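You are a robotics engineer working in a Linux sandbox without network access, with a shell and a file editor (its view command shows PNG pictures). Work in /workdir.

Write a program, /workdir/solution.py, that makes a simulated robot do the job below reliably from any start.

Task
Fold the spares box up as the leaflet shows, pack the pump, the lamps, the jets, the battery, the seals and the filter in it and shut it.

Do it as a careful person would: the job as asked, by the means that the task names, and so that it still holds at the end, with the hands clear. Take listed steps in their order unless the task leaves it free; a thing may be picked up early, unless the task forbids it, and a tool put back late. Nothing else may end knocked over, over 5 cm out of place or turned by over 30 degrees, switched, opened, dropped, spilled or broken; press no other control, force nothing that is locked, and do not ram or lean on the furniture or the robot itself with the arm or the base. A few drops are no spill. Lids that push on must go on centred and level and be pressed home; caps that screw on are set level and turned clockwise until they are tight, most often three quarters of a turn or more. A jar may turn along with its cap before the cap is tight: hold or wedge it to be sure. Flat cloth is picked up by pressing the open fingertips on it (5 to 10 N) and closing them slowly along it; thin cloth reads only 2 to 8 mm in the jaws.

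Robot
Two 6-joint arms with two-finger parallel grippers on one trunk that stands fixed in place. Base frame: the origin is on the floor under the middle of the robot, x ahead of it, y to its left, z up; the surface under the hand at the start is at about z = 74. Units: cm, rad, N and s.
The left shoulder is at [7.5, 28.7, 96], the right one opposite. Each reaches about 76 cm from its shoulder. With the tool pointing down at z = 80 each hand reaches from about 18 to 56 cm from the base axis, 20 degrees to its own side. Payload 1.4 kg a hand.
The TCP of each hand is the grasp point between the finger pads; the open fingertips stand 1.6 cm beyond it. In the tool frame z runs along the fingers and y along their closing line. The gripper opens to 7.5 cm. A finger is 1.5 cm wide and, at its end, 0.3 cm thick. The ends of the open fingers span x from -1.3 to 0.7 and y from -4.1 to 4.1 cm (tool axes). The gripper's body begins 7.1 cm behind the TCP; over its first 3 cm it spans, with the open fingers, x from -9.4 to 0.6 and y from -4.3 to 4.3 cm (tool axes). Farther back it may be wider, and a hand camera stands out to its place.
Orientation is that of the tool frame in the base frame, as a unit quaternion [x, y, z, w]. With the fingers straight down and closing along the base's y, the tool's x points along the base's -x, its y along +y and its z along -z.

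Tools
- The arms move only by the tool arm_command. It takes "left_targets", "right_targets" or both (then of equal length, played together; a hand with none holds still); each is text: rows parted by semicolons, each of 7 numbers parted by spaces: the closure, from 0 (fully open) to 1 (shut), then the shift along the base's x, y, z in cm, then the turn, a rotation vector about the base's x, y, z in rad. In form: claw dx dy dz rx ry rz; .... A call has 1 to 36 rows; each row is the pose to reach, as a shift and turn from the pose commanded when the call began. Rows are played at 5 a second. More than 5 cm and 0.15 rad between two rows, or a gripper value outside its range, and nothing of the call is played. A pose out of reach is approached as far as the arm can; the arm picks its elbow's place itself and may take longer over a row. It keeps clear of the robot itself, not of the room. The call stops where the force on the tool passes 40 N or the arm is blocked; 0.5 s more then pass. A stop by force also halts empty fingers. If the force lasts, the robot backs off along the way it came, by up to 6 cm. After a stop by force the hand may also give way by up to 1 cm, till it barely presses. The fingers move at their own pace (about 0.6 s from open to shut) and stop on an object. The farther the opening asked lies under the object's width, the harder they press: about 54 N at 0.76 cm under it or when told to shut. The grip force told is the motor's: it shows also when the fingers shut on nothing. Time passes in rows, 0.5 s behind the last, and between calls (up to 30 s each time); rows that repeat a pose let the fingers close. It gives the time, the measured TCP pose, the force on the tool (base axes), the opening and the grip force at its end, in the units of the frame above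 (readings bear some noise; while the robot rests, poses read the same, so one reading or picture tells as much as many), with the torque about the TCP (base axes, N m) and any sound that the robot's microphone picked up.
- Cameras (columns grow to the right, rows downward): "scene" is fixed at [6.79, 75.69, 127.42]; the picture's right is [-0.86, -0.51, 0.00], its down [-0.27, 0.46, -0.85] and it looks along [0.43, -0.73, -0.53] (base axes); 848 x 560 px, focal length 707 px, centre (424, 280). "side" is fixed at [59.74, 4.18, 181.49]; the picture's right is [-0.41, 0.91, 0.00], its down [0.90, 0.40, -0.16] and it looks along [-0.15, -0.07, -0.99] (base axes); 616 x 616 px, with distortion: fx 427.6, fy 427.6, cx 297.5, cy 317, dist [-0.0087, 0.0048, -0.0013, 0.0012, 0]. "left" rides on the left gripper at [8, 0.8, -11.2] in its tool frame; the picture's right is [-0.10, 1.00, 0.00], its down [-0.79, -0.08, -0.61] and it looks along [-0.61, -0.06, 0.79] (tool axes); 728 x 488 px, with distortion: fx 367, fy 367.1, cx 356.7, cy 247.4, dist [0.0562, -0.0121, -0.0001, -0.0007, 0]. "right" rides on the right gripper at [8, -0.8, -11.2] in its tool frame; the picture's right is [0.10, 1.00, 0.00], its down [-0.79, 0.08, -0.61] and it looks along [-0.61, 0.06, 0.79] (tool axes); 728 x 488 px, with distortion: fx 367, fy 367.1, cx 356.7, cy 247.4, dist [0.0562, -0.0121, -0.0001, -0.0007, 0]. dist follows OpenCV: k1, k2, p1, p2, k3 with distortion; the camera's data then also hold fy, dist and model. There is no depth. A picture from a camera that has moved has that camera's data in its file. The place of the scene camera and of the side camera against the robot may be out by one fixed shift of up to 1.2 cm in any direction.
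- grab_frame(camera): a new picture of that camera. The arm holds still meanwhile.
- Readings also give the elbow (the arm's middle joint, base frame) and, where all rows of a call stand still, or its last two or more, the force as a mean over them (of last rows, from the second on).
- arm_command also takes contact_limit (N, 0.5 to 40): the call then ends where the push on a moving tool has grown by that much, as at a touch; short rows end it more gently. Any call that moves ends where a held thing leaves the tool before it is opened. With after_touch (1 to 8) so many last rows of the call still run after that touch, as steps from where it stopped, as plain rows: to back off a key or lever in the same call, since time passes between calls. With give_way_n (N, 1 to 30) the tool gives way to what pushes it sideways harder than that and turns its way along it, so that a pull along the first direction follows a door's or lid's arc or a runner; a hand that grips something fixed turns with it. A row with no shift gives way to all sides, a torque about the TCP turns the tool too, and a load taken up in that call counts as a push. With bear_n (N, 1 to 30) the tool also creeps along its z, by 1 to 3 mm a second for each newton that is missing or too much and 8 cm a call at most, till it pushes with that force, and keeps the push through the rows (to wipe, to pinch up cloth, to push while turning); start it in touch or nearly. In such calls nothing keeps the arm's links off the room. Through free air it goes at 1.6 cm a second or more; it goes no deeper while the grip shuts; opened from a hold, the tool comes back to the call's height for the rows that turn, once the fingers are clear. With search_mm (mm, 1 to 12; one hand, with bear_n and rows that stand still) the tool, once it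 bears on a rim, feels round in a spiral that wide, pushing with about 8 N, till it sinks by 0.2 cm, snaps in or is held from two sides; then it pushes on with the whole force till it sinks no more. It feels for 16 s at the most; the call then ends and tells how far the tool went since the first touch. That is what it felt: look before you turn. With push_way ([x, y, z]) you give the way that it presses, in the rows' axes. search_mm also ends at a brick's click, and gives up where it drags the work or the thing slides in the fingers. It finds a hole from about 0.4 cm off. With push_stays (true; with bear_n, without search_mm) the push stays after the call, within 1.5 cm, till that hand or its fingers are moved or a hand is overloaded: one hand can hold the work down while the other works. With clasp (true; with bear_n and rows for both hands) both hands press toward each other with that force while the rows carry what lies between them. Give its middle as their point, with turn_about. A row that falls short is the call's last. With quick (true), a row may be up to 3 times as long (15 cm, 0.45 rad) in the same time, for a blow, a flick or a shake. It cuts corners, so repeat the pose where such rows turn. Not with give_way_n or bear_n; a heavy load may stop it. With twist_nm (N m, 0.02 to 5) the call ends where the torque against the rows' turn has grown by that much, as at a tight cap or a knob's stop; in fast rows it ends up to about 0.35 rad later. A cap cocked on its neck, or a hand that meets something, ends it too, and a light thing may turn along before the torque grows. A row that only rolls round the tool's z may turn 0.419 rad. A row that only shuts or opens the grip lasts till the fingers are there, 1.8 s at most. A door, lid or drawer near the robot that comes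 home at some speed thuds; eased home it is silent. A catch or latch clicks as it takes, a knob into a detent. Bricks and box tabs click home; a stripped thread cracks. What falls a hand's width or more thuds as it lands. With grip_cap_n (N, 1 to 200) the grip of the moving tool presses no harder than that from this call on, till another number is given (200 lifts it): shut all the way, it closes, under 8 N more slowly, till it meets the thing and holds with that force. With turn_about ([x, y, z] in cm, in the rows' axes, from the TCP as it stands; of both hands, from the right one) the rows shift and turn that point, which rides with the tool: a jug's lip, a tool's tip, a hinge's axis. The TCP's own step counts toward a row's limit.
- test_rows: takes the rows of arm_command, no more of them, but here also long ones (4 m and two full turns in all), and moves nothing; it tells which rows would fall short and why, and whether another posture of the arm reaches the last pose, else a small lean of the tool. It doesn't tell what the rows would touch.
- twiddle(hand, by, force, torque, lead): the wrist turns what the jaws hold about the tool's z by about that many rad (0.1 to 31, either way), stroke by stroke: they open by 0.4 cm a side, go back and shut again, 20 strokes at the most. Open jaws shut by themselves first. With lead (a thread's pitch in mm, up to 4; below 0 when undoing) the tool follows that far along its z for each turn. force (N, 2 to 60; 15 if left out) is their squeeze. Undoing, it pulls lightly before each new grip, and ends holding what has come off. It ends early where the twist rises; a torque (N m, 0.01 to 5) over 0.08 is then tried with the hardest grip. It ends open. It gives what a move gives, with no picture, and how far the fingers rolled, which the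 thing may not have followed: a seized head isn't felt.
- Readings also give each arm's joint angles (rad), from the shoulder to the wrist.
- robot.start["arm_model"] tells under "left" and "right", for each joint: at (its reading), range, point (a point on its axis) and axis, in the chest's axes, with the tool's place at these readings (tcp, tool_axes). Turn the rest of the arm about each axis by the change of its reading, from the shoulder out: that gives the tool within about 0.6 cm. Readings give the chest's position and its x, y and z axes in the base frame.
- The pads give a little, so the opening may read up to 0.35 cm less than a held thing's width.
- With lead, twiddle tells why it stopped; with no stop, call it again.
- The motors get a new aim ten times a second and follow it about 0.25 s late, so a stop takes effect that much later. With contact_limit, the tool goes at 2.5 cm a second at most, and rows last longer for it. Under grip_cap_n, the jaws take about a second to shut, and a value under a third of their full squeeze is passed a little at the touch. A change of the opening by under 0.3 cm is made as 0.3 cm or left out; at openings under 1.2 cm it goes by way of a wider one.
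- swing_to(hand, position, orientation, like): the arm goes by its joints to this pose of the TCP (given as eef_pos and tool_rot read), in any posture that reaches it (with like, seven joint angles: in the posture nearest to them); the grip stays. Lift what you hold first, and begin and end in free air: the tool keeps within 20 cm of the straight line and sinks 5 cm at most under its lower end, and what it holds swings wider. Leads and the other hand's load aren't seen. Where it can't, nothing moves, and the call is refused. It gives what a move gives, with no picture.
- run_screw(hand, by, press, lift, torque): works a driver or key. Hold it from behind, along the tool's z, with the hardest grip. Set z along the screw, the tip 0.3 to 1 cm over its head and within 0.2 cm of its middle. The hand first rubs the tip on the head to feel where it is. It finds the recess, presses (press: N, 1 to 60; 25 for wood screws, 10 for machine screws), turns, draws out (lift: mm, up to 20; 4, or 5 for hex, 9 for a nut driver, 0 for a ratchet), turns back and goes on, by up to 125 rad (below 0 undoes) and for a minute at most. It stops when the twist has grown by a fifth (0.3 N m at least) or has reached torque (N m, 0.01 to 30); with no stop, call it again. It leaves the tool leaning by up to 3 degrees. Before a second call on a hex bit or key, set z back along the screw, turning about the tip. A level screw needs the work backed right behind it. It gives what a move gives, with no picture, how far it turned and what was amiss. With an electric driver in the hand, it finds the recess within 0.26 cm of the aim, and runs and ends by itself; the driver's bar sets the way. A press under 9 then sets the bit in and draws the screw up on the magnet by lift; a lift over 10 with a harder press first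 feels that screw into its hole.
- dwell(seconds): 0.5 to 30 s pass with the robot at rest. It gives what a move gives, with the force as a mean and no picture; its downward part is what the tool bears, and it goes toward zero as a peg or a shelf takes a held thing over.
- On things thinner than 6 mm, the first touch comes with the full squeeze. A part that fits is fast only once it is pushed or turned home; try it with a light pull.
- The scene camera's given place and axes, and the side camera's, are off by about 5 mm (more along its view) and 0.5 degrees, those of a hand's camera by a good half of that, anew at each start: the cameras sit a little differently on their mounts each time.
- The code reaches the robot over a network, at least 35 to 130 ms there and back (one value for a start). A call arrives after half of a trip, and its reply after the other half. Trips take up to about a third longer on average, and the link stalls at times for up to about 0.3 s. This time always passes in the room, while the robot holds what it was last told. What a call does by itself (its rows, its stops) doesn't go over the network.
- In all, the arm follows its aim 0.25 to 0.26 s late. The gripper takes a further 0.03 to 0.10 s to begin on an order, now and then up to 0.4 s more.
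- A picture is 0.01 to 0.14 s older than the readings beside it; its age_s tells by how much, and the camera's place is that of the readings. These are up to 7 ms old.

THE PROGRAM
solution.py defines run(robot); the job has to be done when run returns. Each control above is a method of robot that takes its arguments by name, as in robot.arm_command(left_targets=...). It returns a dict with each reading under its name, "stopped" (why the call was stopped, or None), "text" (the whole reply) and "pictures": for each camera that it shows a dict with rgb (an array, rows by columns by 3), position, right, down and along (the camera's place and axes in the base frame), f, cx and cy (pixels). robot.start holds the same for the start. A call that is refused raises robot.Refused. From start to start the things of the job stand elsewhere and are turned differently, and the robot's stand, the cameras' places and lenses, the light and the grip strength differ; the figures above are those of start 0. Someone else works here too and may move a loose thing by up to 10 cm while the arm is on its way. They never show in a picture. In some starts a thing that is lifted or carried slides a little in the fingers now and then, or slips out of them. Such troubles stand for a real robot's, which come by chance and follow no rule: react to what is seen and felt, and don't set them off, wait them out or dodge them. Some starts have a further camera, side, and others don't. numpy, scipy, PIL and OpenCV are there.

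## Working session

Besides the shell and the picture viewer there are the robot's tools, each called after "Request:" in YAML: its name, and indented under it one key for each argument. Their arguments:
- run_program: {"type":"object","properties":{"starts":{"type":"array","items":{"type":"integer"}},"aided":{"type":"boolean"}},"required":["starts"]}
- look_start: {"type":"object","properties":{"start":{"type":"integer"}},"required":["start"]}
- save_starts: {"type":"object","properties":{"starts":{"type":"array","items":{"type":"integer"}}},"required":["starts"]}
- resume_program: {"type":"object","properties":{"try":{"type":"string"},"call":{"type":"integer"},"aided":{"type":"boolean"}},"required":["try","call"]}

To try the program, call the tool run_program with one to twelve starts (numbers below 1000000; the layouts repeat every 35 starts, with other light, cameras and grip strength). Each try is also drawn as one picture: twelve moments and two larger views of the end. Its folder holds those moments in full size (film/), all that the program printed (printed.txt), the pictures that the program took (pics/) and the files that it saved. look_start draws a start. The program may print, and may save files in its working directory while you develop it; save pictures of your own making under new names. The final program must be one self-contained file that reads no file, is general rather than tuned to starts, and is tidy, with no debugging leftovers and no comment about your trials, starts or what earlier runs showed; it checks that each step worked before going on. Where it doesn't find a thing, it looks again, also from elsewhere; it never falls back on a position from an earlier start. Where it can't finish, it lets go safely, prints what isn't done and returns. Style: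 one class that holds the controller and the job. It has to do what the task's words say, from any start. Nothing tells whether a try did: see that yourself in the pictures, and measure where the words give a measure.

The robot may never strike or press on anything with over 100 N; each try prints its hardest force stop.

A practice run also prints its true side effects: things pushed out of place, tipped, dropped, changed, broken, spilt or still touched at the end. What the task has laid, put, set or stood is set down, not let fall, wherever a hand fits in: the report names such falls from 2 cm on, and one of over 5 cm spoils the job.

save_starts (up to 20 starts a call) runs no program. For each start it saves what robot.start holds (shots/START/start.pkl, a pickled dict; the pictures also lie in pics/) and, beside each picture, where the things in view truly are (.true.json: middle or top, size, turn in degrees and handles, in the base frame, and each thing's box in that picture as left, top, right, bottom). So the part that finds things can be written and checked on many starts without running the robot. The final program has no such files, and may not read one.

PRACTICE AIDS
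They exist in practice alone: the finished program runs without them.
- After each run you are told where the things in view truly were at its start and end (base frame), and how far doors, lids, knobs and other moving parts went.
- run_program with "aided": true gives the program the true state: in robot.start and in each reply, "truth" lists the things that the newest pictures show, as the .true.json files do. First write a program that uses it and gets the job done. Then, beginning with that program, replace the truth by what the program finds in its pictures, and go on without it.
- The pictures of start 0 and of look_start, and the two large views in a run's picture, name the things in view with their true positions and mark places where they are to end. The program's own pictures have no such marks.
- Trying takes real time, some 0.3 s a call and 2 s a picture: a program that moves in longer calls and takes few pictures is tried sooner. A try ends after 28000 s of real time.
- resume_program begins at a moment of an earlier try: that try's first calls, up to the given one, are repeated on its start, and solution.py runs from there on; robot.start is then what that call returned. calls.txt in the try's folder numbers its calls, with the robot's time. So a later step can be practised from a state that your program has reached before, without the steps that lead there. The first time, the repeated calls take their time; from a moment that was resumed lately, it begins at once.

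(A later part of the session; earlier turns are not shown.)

View /workdir/tmp/m.png

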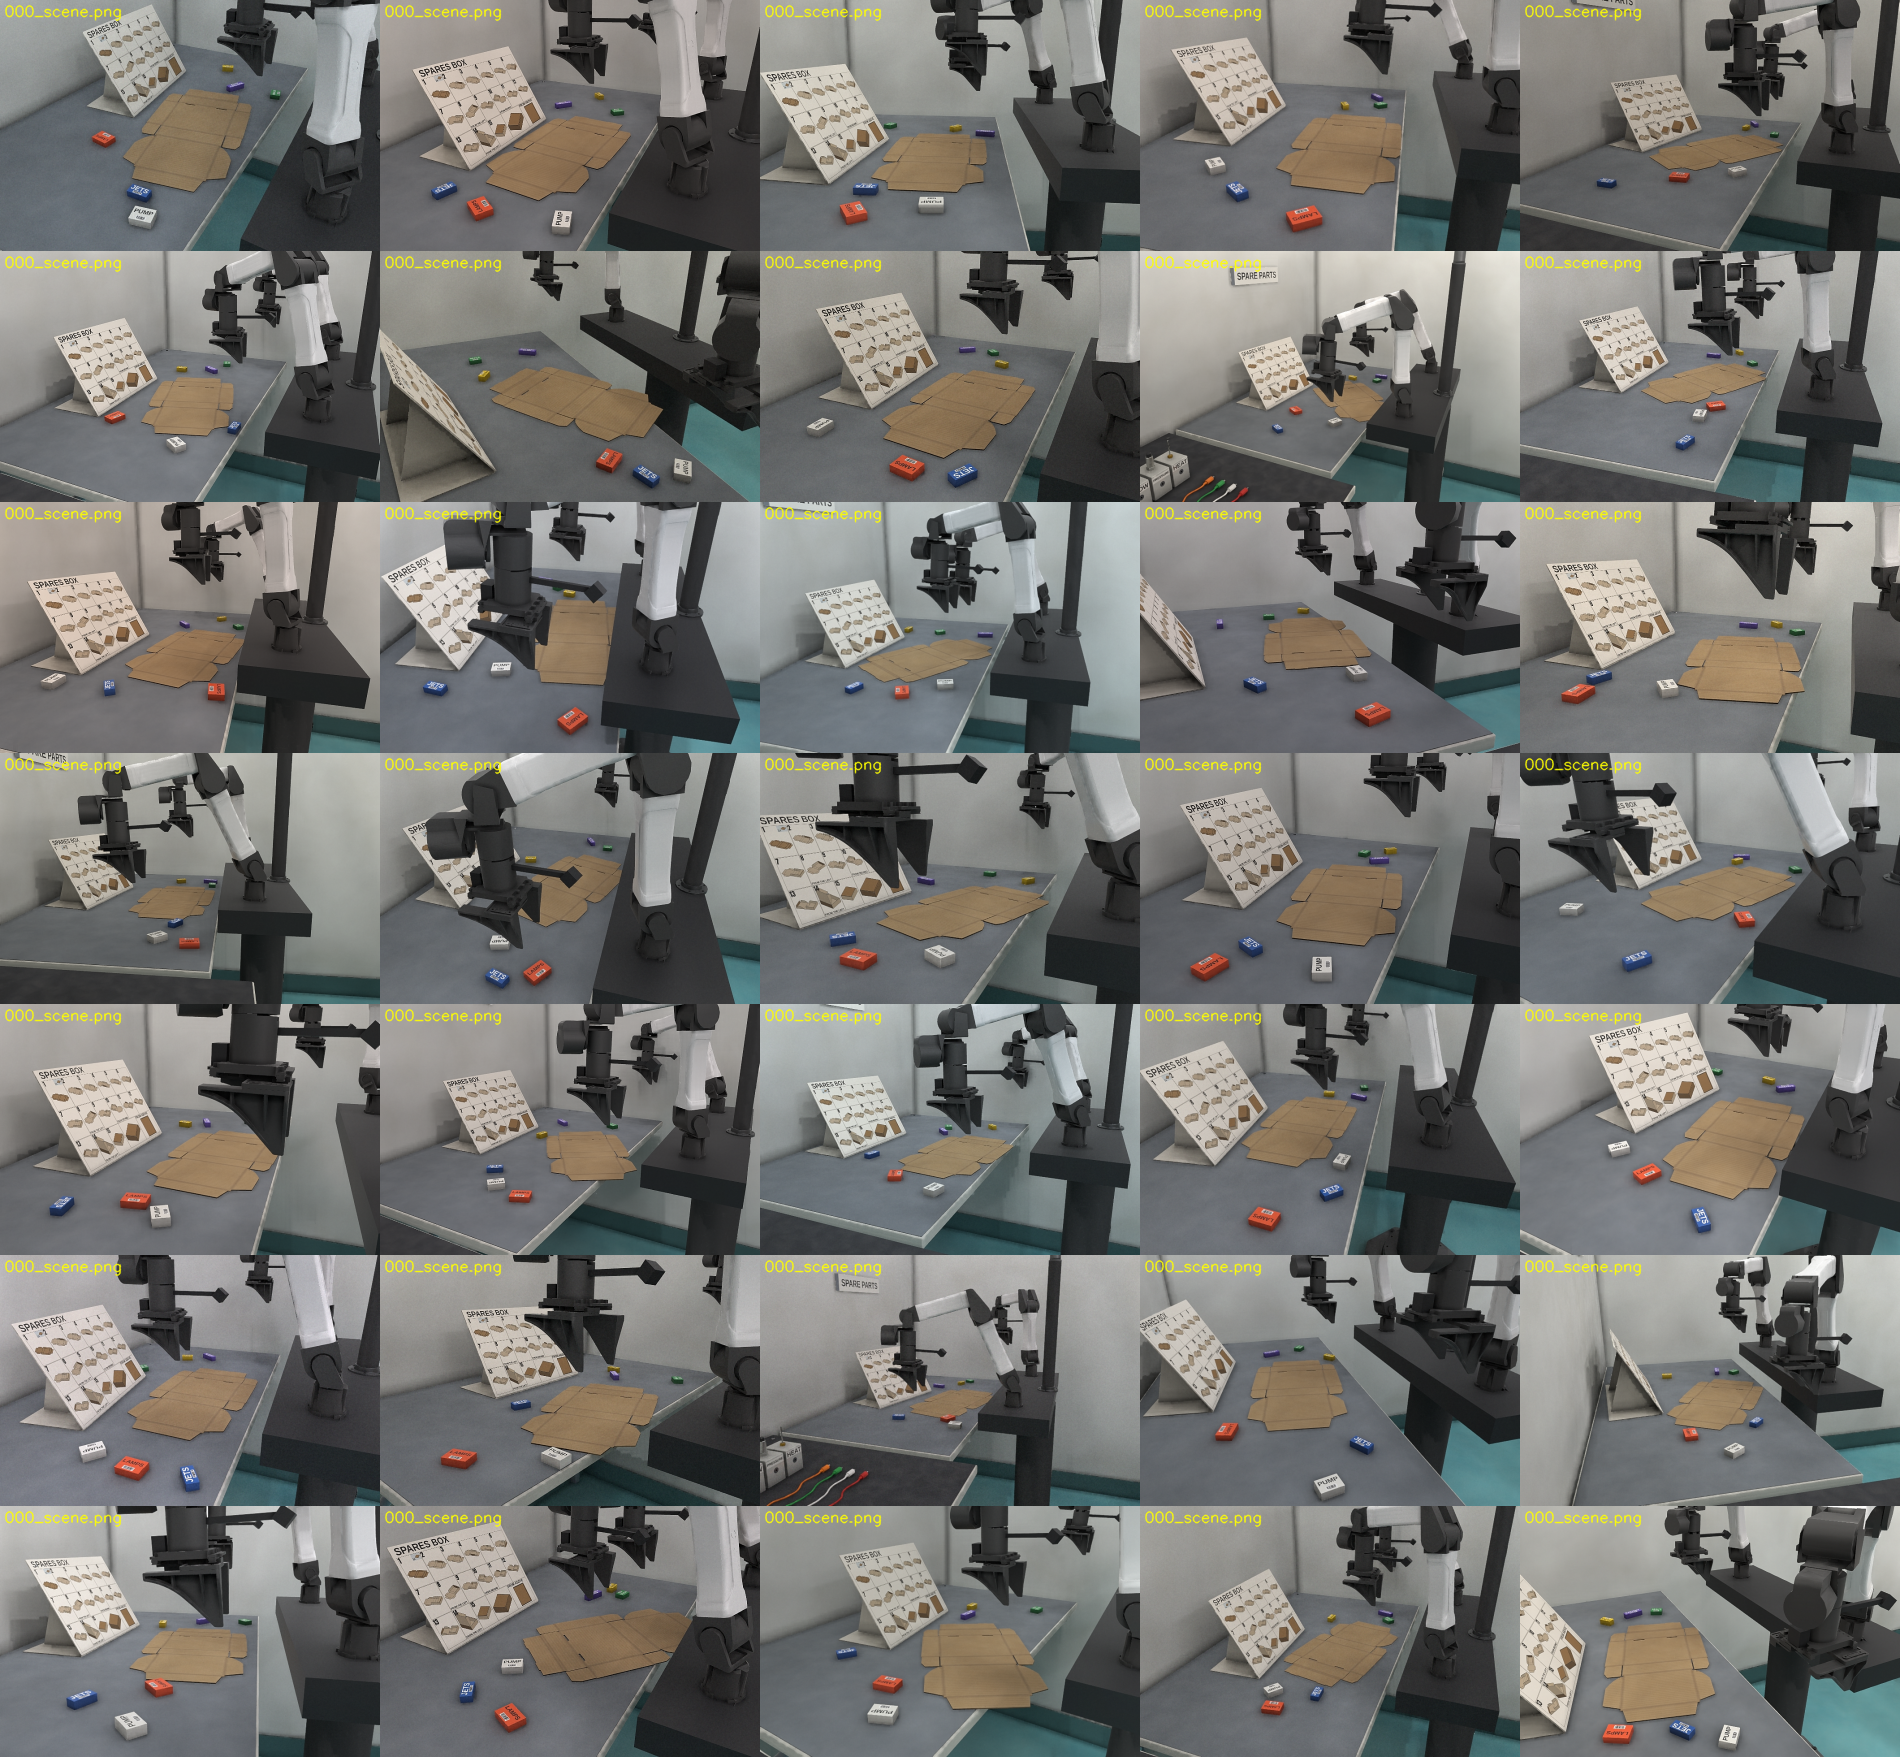

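```bash
cd /workdir; ls; wc -l src/*.py exp/*.py tools/*
```

```text
dbg.txt
exp
old
pics
runs
shots
solution.py
src
start0
tmp
tools
   221 src/a_head.py
   226 src/b_arm.py
   268 src/c_see.py
   226 src/d_fold.py
    87 src/z_dev.py
    45 exp/x1.py
    12 exp/x10.py
    11 exp/x11.py
    21 exp/x12.py
    42 exp/x13.py
    15 exp/x14.py
    19 exp/x15.py
    13 exp/x16.py
    21 exp/x17.py
    29 exp/x18.py
    16 exp/x19.py
    24 exp/x2.py
     6 exp/x20.py
    34 exp/x21.py
     7 exp/x22.py
    18 exp/x23.py
    27 exp/x24.py
     9 exp/x25.py
    27 exp/x26.py
    32 exp/x27.py
    24 exp/x28.py
    31 exp/x29.py
    24 exp/x3.py
    28 exp/x30.py
    36 exp/x31.py
    40 exp/x32.py
    28 exp/x33.py
    36 exp/x34.py
    45 exp/x4.py
    32 exp/x5.py
    46 exp/x6.py
    25 exp/x7.py
    16 exp/x8.py
    18 exp/x9.py
    24 tools/build.py
    34 tools/calib1.py
    33 tools/cam.py
    11 tools/crops.py
    60 tools/flatfit.py
    41 tools/kin.py
     3 tools/lg.sh
     3 tools/log.sh
    16 tools/montage.py
     7 tools/off.py
    14 tools/stiff.py
    22 tools/t1.py
  2153 total
```

```bash
cd /workdir; cat src/a_head.py src/b_arm.py
```

```text
"""Fold the spares box as its leaflet shows, pack the six cartons in it and shut it.

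Lengths are in cm, angles in degrees unless they are joint angles, poses are 4 x 4 matrices.
The box frame has its origin on the table under the middle of the box's floor, X across the
blank and Y toward the lid.
"""
import cv2
import numpy as np
from scipy.ndimage import gaussian_filter, map_coordinates
from scipy.optimize import least_squares
from scipy.spatial.transform import Rotation

HANDS = ("left", "right")
JOINTS = [0, 1, 3, 4, 5, 6]
STIFFNESS = np.array([8000, 8000, 8000, 1000, 1000, 1000.0])  # N cm / rad
TABLE = 74.0
CARD = 0.3
OPENING = 7.5
DOWN = np.diag([-1.0, 1.0, -1.0])
TIP = np.array([0.0, 0.0, 1.5])
SET = 0.63  # the share of a fold, beyond its first 8 degrees, that a crease keeps
SETTING = 5.0  # seconds for which a fold is held


def _symmetric(half):
    return half + [(-x, y) for x, y in reversed(half)]


def _blank():
    """name: (parent, a point of the crease, the crease's axis, the flat outline)"""
    panels = {
        "floor": (None, (0, 0), (1, 0), _symmetric([(10.15, -8.15), (10.15, 8.15)])),
        "front": ("floor", (0, -8.15), (-1, 0), _symmetric([(10.3, -13.47), (10.3, -8.15)])),
        "top": ("front", (0, -13.47), (-1, 0), _symmetric([(9.9, -14.15), (9.9, -13.47)])),
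        "inner": ("top", (0, -14.15), (-1, 0), _symmetric([(9.66, -19.15), (9.88, -14.15)])),
        "back": ("floor", (0, 8.15), (1, 0), _symmetric([(10.15, 8.15), (10.15, 13.46)])),
        "lid": ("back", (0, 13.46), (1, 0), _symmetric([(9.75, 13.46), (9.75, 28.76)])),
        "flap": ("lid", (0, 28.76), (1, 0), _symmetric([(9.24, 28.76), (8.1, 33.2)])),
    }
    ear = [(10.47, 7.83), (15.27, 7.83), (15.27, 11.85), (14.27, 13.72), (10.47, 13.72)]
    wing = [(9.75, 14.1), (10.6, 14.2), (11.5, 14.75), (12.45, 16.0), (13.45, 17.55),
            (14.2, 19.0), (14.2, 26.5), (9.75, 28.2)]
    side = [(10.15, -7.83), (15.45, -7.83), (15.45, 7.83), (10.15, 7.83)]
    for s in (1, -1):
        panels["side", s] = ("floor", (s * 10.15, 0), (0, -s), [(s * x, y) for x, y in side])
        panels["wing", s] = ("lid", (s * 9.75, 0), (0, -s), [(s * x, y) for x, y in wing])
        for name, e in (("front ear", -1), ("back ear", 1)):
            panels[name, s] = (("side", s), (0, e * 7.83), (e, 0), [(s * x, e * y) for x, y in ear])
    return panels


PANELS = _blank()
CREASES = [name for name in PANELS if name != "floor"]


class Unfinished(Exception):
    """A step could not be done."""


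def unit(v):
    return np.asarray(v, float) / np.linalg.norm(v)


def spin(vector):
    """The rotation matrix of a rotation vector in rad."""
    angle = np.linalg.norm(vector)
    if angle < 1e-12:
        return np.eye(3)
    x, y, z = np.asarray(vector) / angle
    k = np.array([[0, -z, y], [z, 0, -x], [-y, x, 0]])
    return np.eye(3) + np.sin(angle) * k + (1 - np.cos(angle)) * k @ k


def rot(axis, degrees):
    return spin(np.eye(3)["xyz".index(axis)] * np.radians(degrees))


def turn_of(matrix):
    return Rotation.from_matrix(matrix[:3, :3]).as_rotvec()


def pose(position=(0, 0, 0), rotation=np.eye(3), point=(0, 0, 0)):
    """The pose with this rotation that puts its own point at position."""
    result = np.eye(4)
    result[:3, :3] = rotation
    result[:3, 3] = np.asarray(position, float) - rotation @ np.asarray(point, float)
    return result


def about(centre, step):
    """A shift step[:3] and a turn step[3:] about centre."""
    return pose(centre + np.asarray(step[:3]), spin(step[3:]), centre)


def apply(frame, points):
    return np.asarray(points, float) @ frame[:3, :3].T + frame[:3, 3]


def inverse(frame):
    return pose((0, 0, 0), frame[:3, :3].T, frame[:3, 3])


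def gap(a, b):
    """The shift and turn that lead from pose b to pose a."""
    return np.r_[a[:3, 3] - b[:3, 3], turn_of(a[:3, :3] @ b[:3, :3].T)]


def blend(a, b, share):
    step = gap(b, a) * share
    return pose(a[:3, 3] + step[:3], spin(step[3:]) @ a[:3, :3])


def wrap(degrees, period=360.0):
    return (degrees + period / 2) % period - period / 2


def heading(frame):
    return np.degrees(np.arctan2(frame[1, 0], frame[0, 0]))


def cuboid(xs, ys, zs):
    return np.array([(x, y, z) for x in xs for y in ys for z in zs], float)


def gripper_parts(width):
    """Convex lumps of the gripper in the tool frame."""
    parts = [cuboid((-9.5, 0.7), (-4.4, 4.4), (-7.9, -5.6)), cuboid((-7.3, -1.5), (-2.9, 2.9), (-20, -7.9))]
    for s in (1, -1):
        def slab(x, thick, z):
            return cuboid((x, 0.65), (s * width / 2, s * (width / 2 + thick)), (z,))
        parts.append(np.vstack([slab(-0.8, 0.3, 1.6), slab(-3.4, 0.85, -1.0)]))
        parts.append(np.vstack([slab(-3.4, 0.85, -1.0), slab(-6.3, 1.8, -3.5)]))
        parts.append(np.vstack([slab(-6.3, 1.8, -3.5), slab(-9.6, 2.5, -4.8), slab(-9.6, 2.5, -6.0)]))
    return parts + [cuboid((-2, 9.5), (-1.6, 1.6), (-12.7, -9.7))]


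def filled(part):
    """Points on and in a convex lump."""
    return np.unique(np.vstack([part[:, None] + share * (part - part[:, None]) for share in (0.25, 0.5)]).reshape(-1, 3), axis=0)


BODY = np.vstack([filled(part) for part in gripper_parts(OPENING)])
HOUSING = np.vstack([gripper_parts(OPENING)[k] for k in (0, 1, -1)])


def panel_frames(box, folds):
    """Where each panel's flat outline is carried by the creases."""
    frames = {}
    for name, (parent, point, axis, _) in PANELS.items():
        if parent is None:
            frames[name] = box
        else:
            turn = np.radians(folds[name]) * np.array([*axis, 0.0])
            frames[name] = frames[parent] @ about(np.array([*point, CARD / 2]), np.r_[0, 0, 0, turn])
    return frames


def within(outline, points, margin=0.0):
    """Which points lie in a convex outline that is grown by margin."""
    corners = np.asarray(outline, float)
    along = np.roll(corners, -1, 0) - corners
    normals = np.c_[along[:, 1], -along[:, 0]] / np.linalg.norm(along, axis=1)[:, None]
    normals *= np.sign(((corners - corners.mean(0)) * normals).sum(1))[:, None]
    return (points[..., :2] @ normals.T - (corners * normals).sum(1) < margin).all(-1)


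def project(view, points):
    x, y, z = np.moveaxis(apply(inverse(view["pose"]), points), -1, 0)
    z = np.maximum(z, 0.05)
    x, y = x / z, y / z
    k1, k2, p1, p2, k3 = view["dist"]
    r2 = np.minimum(x * x + y * y, 3.0)
    gain = 1 + r2 * (k1 + r2 * (k2 + r2 * k3))
    x, y = (x * gain + 2 * p1 * x * y + p2 * (r2 + 2 * x * x),
            y * gain + 2 * p2 * x * y + p1 * (r2 + 2 * y * y))
    return np.stack([view["fx"] * x + view["cx"], view["fy"] * y + view["cy"]], -1)


def sample(image, pixels, outside=0.0):
    return map_coordinates(image, [pixels[..., 1], pixels[..., 0]], order=1, cval=outside)


def peak(scores, offsets):
    """The place and height of each row's maximum, between the samples."""
    rows = np.arange(len(scores))
    best = np.clip(scores.argmax(1), 1, scores.shape[1] - 2)
    a, b, c = scores[rows, best - 1], scores[rows, best], scores[rows, best + 1]
    share = np.clip(0.5 * (a - c) / np.minimum(a - 2 * b + c, -1e-6), -1, 1)
    return offsets[best] + share * (offsets[1] - offsets[0]), b


def _edge_samples():
    """Points along the panels' borders: panel, place, outward normal, the crease that lies there."""
    rows = []
    for index, (name, (_, _, _, outline)) in enumerate(PANELS.items()):
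        corners = np.array(outline, float)
        for a, b in zip(corners, np.roll(corners, -1, 0)):
            length = np.linalg.norm(b - a)
            if length < 1.0:
                continue
            normal = unit([b[1] - a[1], a[0] - b[0]])
            normal *= np.sign(normal @ (a - corners.mean(0)))
            crease = -1
            for k, other in enumerate(CREASES):
                parent, point, axis, _ = PANELS[other]
                off = [abs((c[0] - point[0]) * axis[1] - (c[1] - point[1]) * axis[0]) for c in (a, b)]
                if name in (other, parent) and max(off) < 0.05:
                    crease = k
            for share in np.linspace(0.35 / length, 1 - 0.35 / length, max(2, int(length / 0.6))):
                place = a + share * (b - a)
                tab = name == "inner" and normal[1] < -0.9
                if tab and min(abs(abs(place[0]) - 3.95), abs(abs(place[0]) - 7.25)) < 0.4:
                    continue
                place[1] -= 0.28 * (tab and 4 < abs(place[0]) < 7.2)
                rows.append([index, *place, *normal, crease])
    for x in np.r_[np.arange(4.2, 7.1, 0.4), -np.arange(4.2, 7.1, 0.4)]:
        rows += [[0, x, -7.68, 0, 1, -2], [0, x, -7.22, 0, -1, -2]]
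    return np.array(rows)


EDGES = _edge_samples()


class SparesBoxJob:
    """The controller of both arms, their cameras, and the job."""

    def __init__(self, robot):
        self.robot = robot
        self.reading = start = robot.start
        chest = pose(start["chest position"], Rotation.from_matrix(np.array(start["chest axes"]).T).as_matrix())
        self.chain, self.mount, self.command = {}, {}, {}
        for hand in HANDS:
            model = start["arm_model"][hand]
            axes = np.array(model["axis"])[JOINTS] @ chest[:3, :3].T
            self.chain[hand] = {
                "at": np.array(model["at"])[JOINTS],
                "range": np.array(model["range"])[JOINTS],
                "points": apply(chest, np.array(model["point"])[JOINTS]),
                "axes": axes / np.linalg.norm(axes, axis=1)[:, None],
                "tool": chest @ pose(model["tcp"], Rotation.from_matrix(np.array(model["tool_axes"]).T).as_matrix()),
            }
            self.command[hand] = self.chain[hand]["tool"]
            self.mount[hand] = inverse(self.command[hand]) @ self.camera_pose(start["pictures"][hand])
        self.closure = {hand: 1 - start[hand + "_width"] / OPENING for hand in HANDS}
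        self.push = {hand: np.zeros(6) for hand in HANDS}
        self.fixed = [name for name in ("scene", "side") if name in start["pictures"]]
        self.arm_error = {hand: np.zeros(9) for hand in HANDS}
        self.lens_error = {name: np.eye(4) for name in (*HANDS, *self.fixed)}
        self.drift = {hand: np.eye(4) for hand in HANDS}
        self.box = np.eye(4)
        self.folds = dict.fromkeys(CREASES, 0.0)
        self.mirror = 1
        self.fore, self.aft = "right", "left"

    # ---------------------------------------------------------------- kinematics

    def forward(self, hand, joints):
        """The tool's pose, and a point and the axis of each joint."""
        chain, frame, points, axes = self.chain[hand], np.eye(4), [], []
        for point, axis, angle in zip(chain["points"], chain["axes"], joints - chain["at"]):
            points.append(apply(frame, point))
            axes.append(frame[:3, :3] @ axis)
            frame = frame @ pose(point, spin(axis * angle), point)
        return frame @ chain["tool"], np.array(points), np.array(axes)

    def solve(self, hand, target, joints):
        """Joint angles for a pose, and by how much they miss it."""
        weights = np.array([1, 1, 1, 20, 20, 20.0])
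        for _ in range(60):
            tool, points, axes = self.forward(hand, joints)
            miss = gap(target, tool) * weights
            if np.linalg.norm(miss) < 2e-3:
                break
            slope = np.vstack([np.cross(axes, tool[:3, 3] - points).T, axes.T]) * weights[:, None]
            step = np.linalg.solve(slope.T @ slope + 0.5 * np.eye(6), slope.T @ miss)
            before = joints
            joints = np.clip(joints + step / max(1.0, abs(step).max() / 0.3), *self.chain[hand]["range"].T)
            if abs(joints - before).max() < 1e-5:
                break
        return joints, np.linalg.norm(miss)

    def joint_error(self, hand, joints, error=None):
        """How far the links stand from the motors' readings: a fixed offset and a sag under their weight."""
        error = self.arm_error[hand] if error is None else error
        tool, points, axes = self.forward(hand, joints)
        masses = np.array([points[2], points[3], apply(tool, (-4, 0, -12))])
        result = error[:6].copy()
        for k in (1, 2, 3):
            result[k] += error[5 + k] * np.cross(masses[k - 1:] - points[k], (0, 0, -0.01)).sum(0) @ axes[k]
        return result

    def joints(self, hand):
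        return np.array(self.reading[hand + "_joint angles"])[JOINTS]

    def real(self, hand, joints=None):
        """Where the tool truly is at these readings."""
        joints = self.joints(hand) if joints is None else joints
        return self.drift[hand] @ self.forward(hand, joints + self.joint_error(hand, joints))[0]

    def aim(self, hand):
        """Where the tool would truly be if it kept to its command."""
        joints = commanded = self.solve(hand, self.command[hand], self.joints(hand))[0]
        for _ in range(4):
            joints = commanded - self.lean(hand, joints, self.push[hand])
        return self.real(hand, joints)

    def lean(self, hand, joints, force):
        """How far the joints give way under a force that the fingertips exert."""
        tool, points, axes = self.forward(hand, joints)
        return ((np.cross(apply(tool, TIP) - points, force[:3]) + force[3:]) * axes).sum(1) / STIFFNESS

    def bearable(self, hand, joints, force):
        """As much of a force as the arm can exert before it trails its command so far that it counts as blocked."""
        trail = gap(self.forward(hand, joints + self.lean(hand, joints, force))[0], self.forward(hand, joints)[0])
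        return force / max(1.0, np.linalg.norm(trail[:3]) / 9.0)

    def motor_angles(self, hand, target, seed, spare=0.0):
        """Readings at which the tool is truly at target, or None where the joints have less than spare left."""
        links, miss = self.solve(hand, inverse(self.drift[hand]) @ target, seed)
        joints = links - self.joint_error(hand, links - self.arm_error[hand][:6])
        low, high = self.chain[hand]["range"].T
        if miss > 0.05 or joints[2] < 0.36 + 3 * spare or (joints < low + spare).any() or (joints > high - spare).any():
            return None
        return joints

    def posture(self, hand, target, spare=0.0):
        return self.motor_angles(hand, target, np.array([0.3 if hand == "right" else -0.3, 0.7, 1.4, 0.8, 1.57, 0.0]), spare)

    def reaches(self, hand, target):
        body = apply(target, BODY)
        if ((body[:, 0] < 17.8) & (body[:, 2] > 81) & (body[:, 2] < 94)).any():
            return False
        return apply(target, HOUSING)[:, 2].min() > TABLE + 0.6 and self.posture(hand, target, 0.045) is not None

    def bearing(self, hand, point):
        """The direction in which an arm reaches out to a point."""
        x, y = (np.asarray(point) - self.chain[hand]["points"][0])[:2]
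        return np.degrees(np.arctan2(y, x))

    def above(self, hand, target, rise):
        """The pose so much higher, leaning outward or drawn in as far as the arm's reach asks."""
        tip = apply(target, TIP) + (0, 0, rise)
        outward = rot("z", self.bearing(hand, tip))[:, 0]
        for lean in (0, 4, 8, 12, 17, 23, 30, 40, -8, -16):
            for back in (0, 0.2 * rise):
                result = pose(tip - back * outward, spin(np.radians(lean) * np.cross(outward, (0, 0, 1))) @ target[:3, :3], TIP)
                if self.reaches(hand, result):
                    return result
        raise Unfinished(f"the {hand} hand can't get above {np.round(target[:3, 3])}")

    # ---------------------------------------------------------------- motion

    def rows(self, hand, path, step):
        """Commands and closures along a path of true poses.

        A number in the path sets the closure. A pose may be paired with a force that the fingertips
        are to exert there: the soft joints are then aimed that much beyond it."""
        here, closure, push = self.aim(hand), self.closure[hand], self.push[hand]
        joints = self.solve(hand, self.command[hand], self.joints(hand))[0]
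        joints = joints - self.lean(hand, joints, push)
        rows = []
        for entry in path:
            if np.isscalar(entry):
                closure = entry
                continue
            target, force = (entry[0], np.r_[entry[1], 0, 0, 0][:6]) if isinstance(entry, tuple) else (entry, np.zeros(6))
            change = np.linalg.norm((force - push) / (1, 1, 1, 24, 24, 24))
            way = self.way(hand, here, joints, target, step, change)
            for k, joints in enumerate(way, 1):
                exerted = self.bearable(hand, joints, push + k / len(way) * (force - push))
                rows.append((self.forward(hand, joints + self.lean(hand, joints, exerted))[0], closure, exerted))
            here, push = target, force
        if not rows or np.isscalar(path[-1]):
            rows += [(rows[-1][0] if rows else self.command[hand], closure, push)] * 2
        return rows

    def way(self, hand, here, joints, target, step, change):
        """Joint angles row by row: along the straight line where the arm can follow it, else by the joints."""
        def shares(shift, turn):
            count = int(np.ceil(max(1, (shift + 0.25 * change) / step, turn / min(0.125, 0.06 * step) + change / 4)))
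            return np.arange(1, count + 1) / count

        straight = [joints]
        for share in shares(*np.linalg.norm(gap(target, here).reshape(2, 3), axis=1)):
            if straight[-1] is not None:
                straight.append(self.motor_angles(hand, blend(here, target, share), straight[-1]))
        if straight[-1] is not None:
            return straight[1:]
        goal = self.posture(hand, target)
        if goal is None:
            raise Unfinished(f"the {hand} hand can't reach {np.round(target[:3, 3])}")
        poses = [self.forward(hand, joints + share * (goal - joints))[0] for share in np.linspace(0, 1, 11)]
        pace = 10 * np.max([np.linalg.norm(gap(a, b).reshape(2, 3), axis=1) for a, b in zip(poses, poses[1:])], 0)
        return [joints + share * (goal - joints) for share in shares(*pace)]

    def play(self, rows, **options):
        """Play rows of one hand or both; tells whether they were stopped."""
        length = max(map(len, rows.values()))
        rows = {hand: part + part[-1:] * (length - len(part)) for hand, part in rows.items()}
        for first in range(0, length, 36):
            texts = {}
            for hand, part in rows.items():
                texts[hand + "_targets"] = ";".join(
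                    " ".join(f"{value:.4f}" for value in (np.clip(closure, 0, 1), *gap(target, self.command[hand])))
                    for target, closure, _ in part[first:first + 36])
            self.reading = self.robot.arm_command(**texts, **options)
            for hand, part in rows.items():
                self.command[hand], self.closure[hand], self.push[hand] = part[first:first + 36][-1]
            for hand in HANDS:
                if self.reading["stopped"] or hand + " hand out of reach" in self.reading["text"]:
                    self.command[hand], self.push[hand] = self.forward(hand, self.joints(hand))[0], np.zeros(6)
            if self.reading["stopped"]:
                return True
        return False

    def take_stock(self, hand):
        """In free air the tool keeps to its command, unless a stop has changed that unnoticed."""
        tool = self.forward(hand, self.joints(hand))[0]
        if np.linalg.norm(gap(self.command[hand], tool) * (1, 1, 1, 15, 15, 15)) > 0.8:
            self.command[hand] = tool

    def move(self, hand, *path, step=3.5, **options):
        return self.play({hand: self.rows(hand, path, step)}, **options)

    def move_both(self, paths, step=3.5, **options):
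        return self.play({hand: self.rows(hand, path, step) for hand, path in paths.items()}, **options)

    def travel(self, hand, target, closure, *then, height=12.0):
        """Go to target over the top of everything on the table."""
        here = self.aim(hand)
        rises = [TABLE + height - apply(place, TIP)[2] for place in (here, target)]
        near = np.linalg.norm(gap(here, target) * (1, 1, 0, 6, 6, 6)) < 7
        path = [] if near else [self.above(hand, place, rise) for place, rise in zip((here, target), rises) if rise > 1]
        if rises[0] > 1 and not near:
            return self.move(hand, path[0], closure, *path[1:], target, *then)
        return self.move(hand, closure, *path, target, *then)

    def shifted(self, target, shift):
        return pose(shift) @ target

    def settle(self, hand, target, tolerance=0.15, axes=(1, 1, 1)):
        """Make up for the joints' friction until the fingertips are at target."""
        for _ in range(3):
            miss = (apply(target, TIP) - apply(self.real(hand), TIP)) * axes
            if np.linalg.norm(miss) < tolerance or np.linalg.norm(miss) > 1.5:
                break
            self.move(hand, self.shifted(self.aim(hand), miss))
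```

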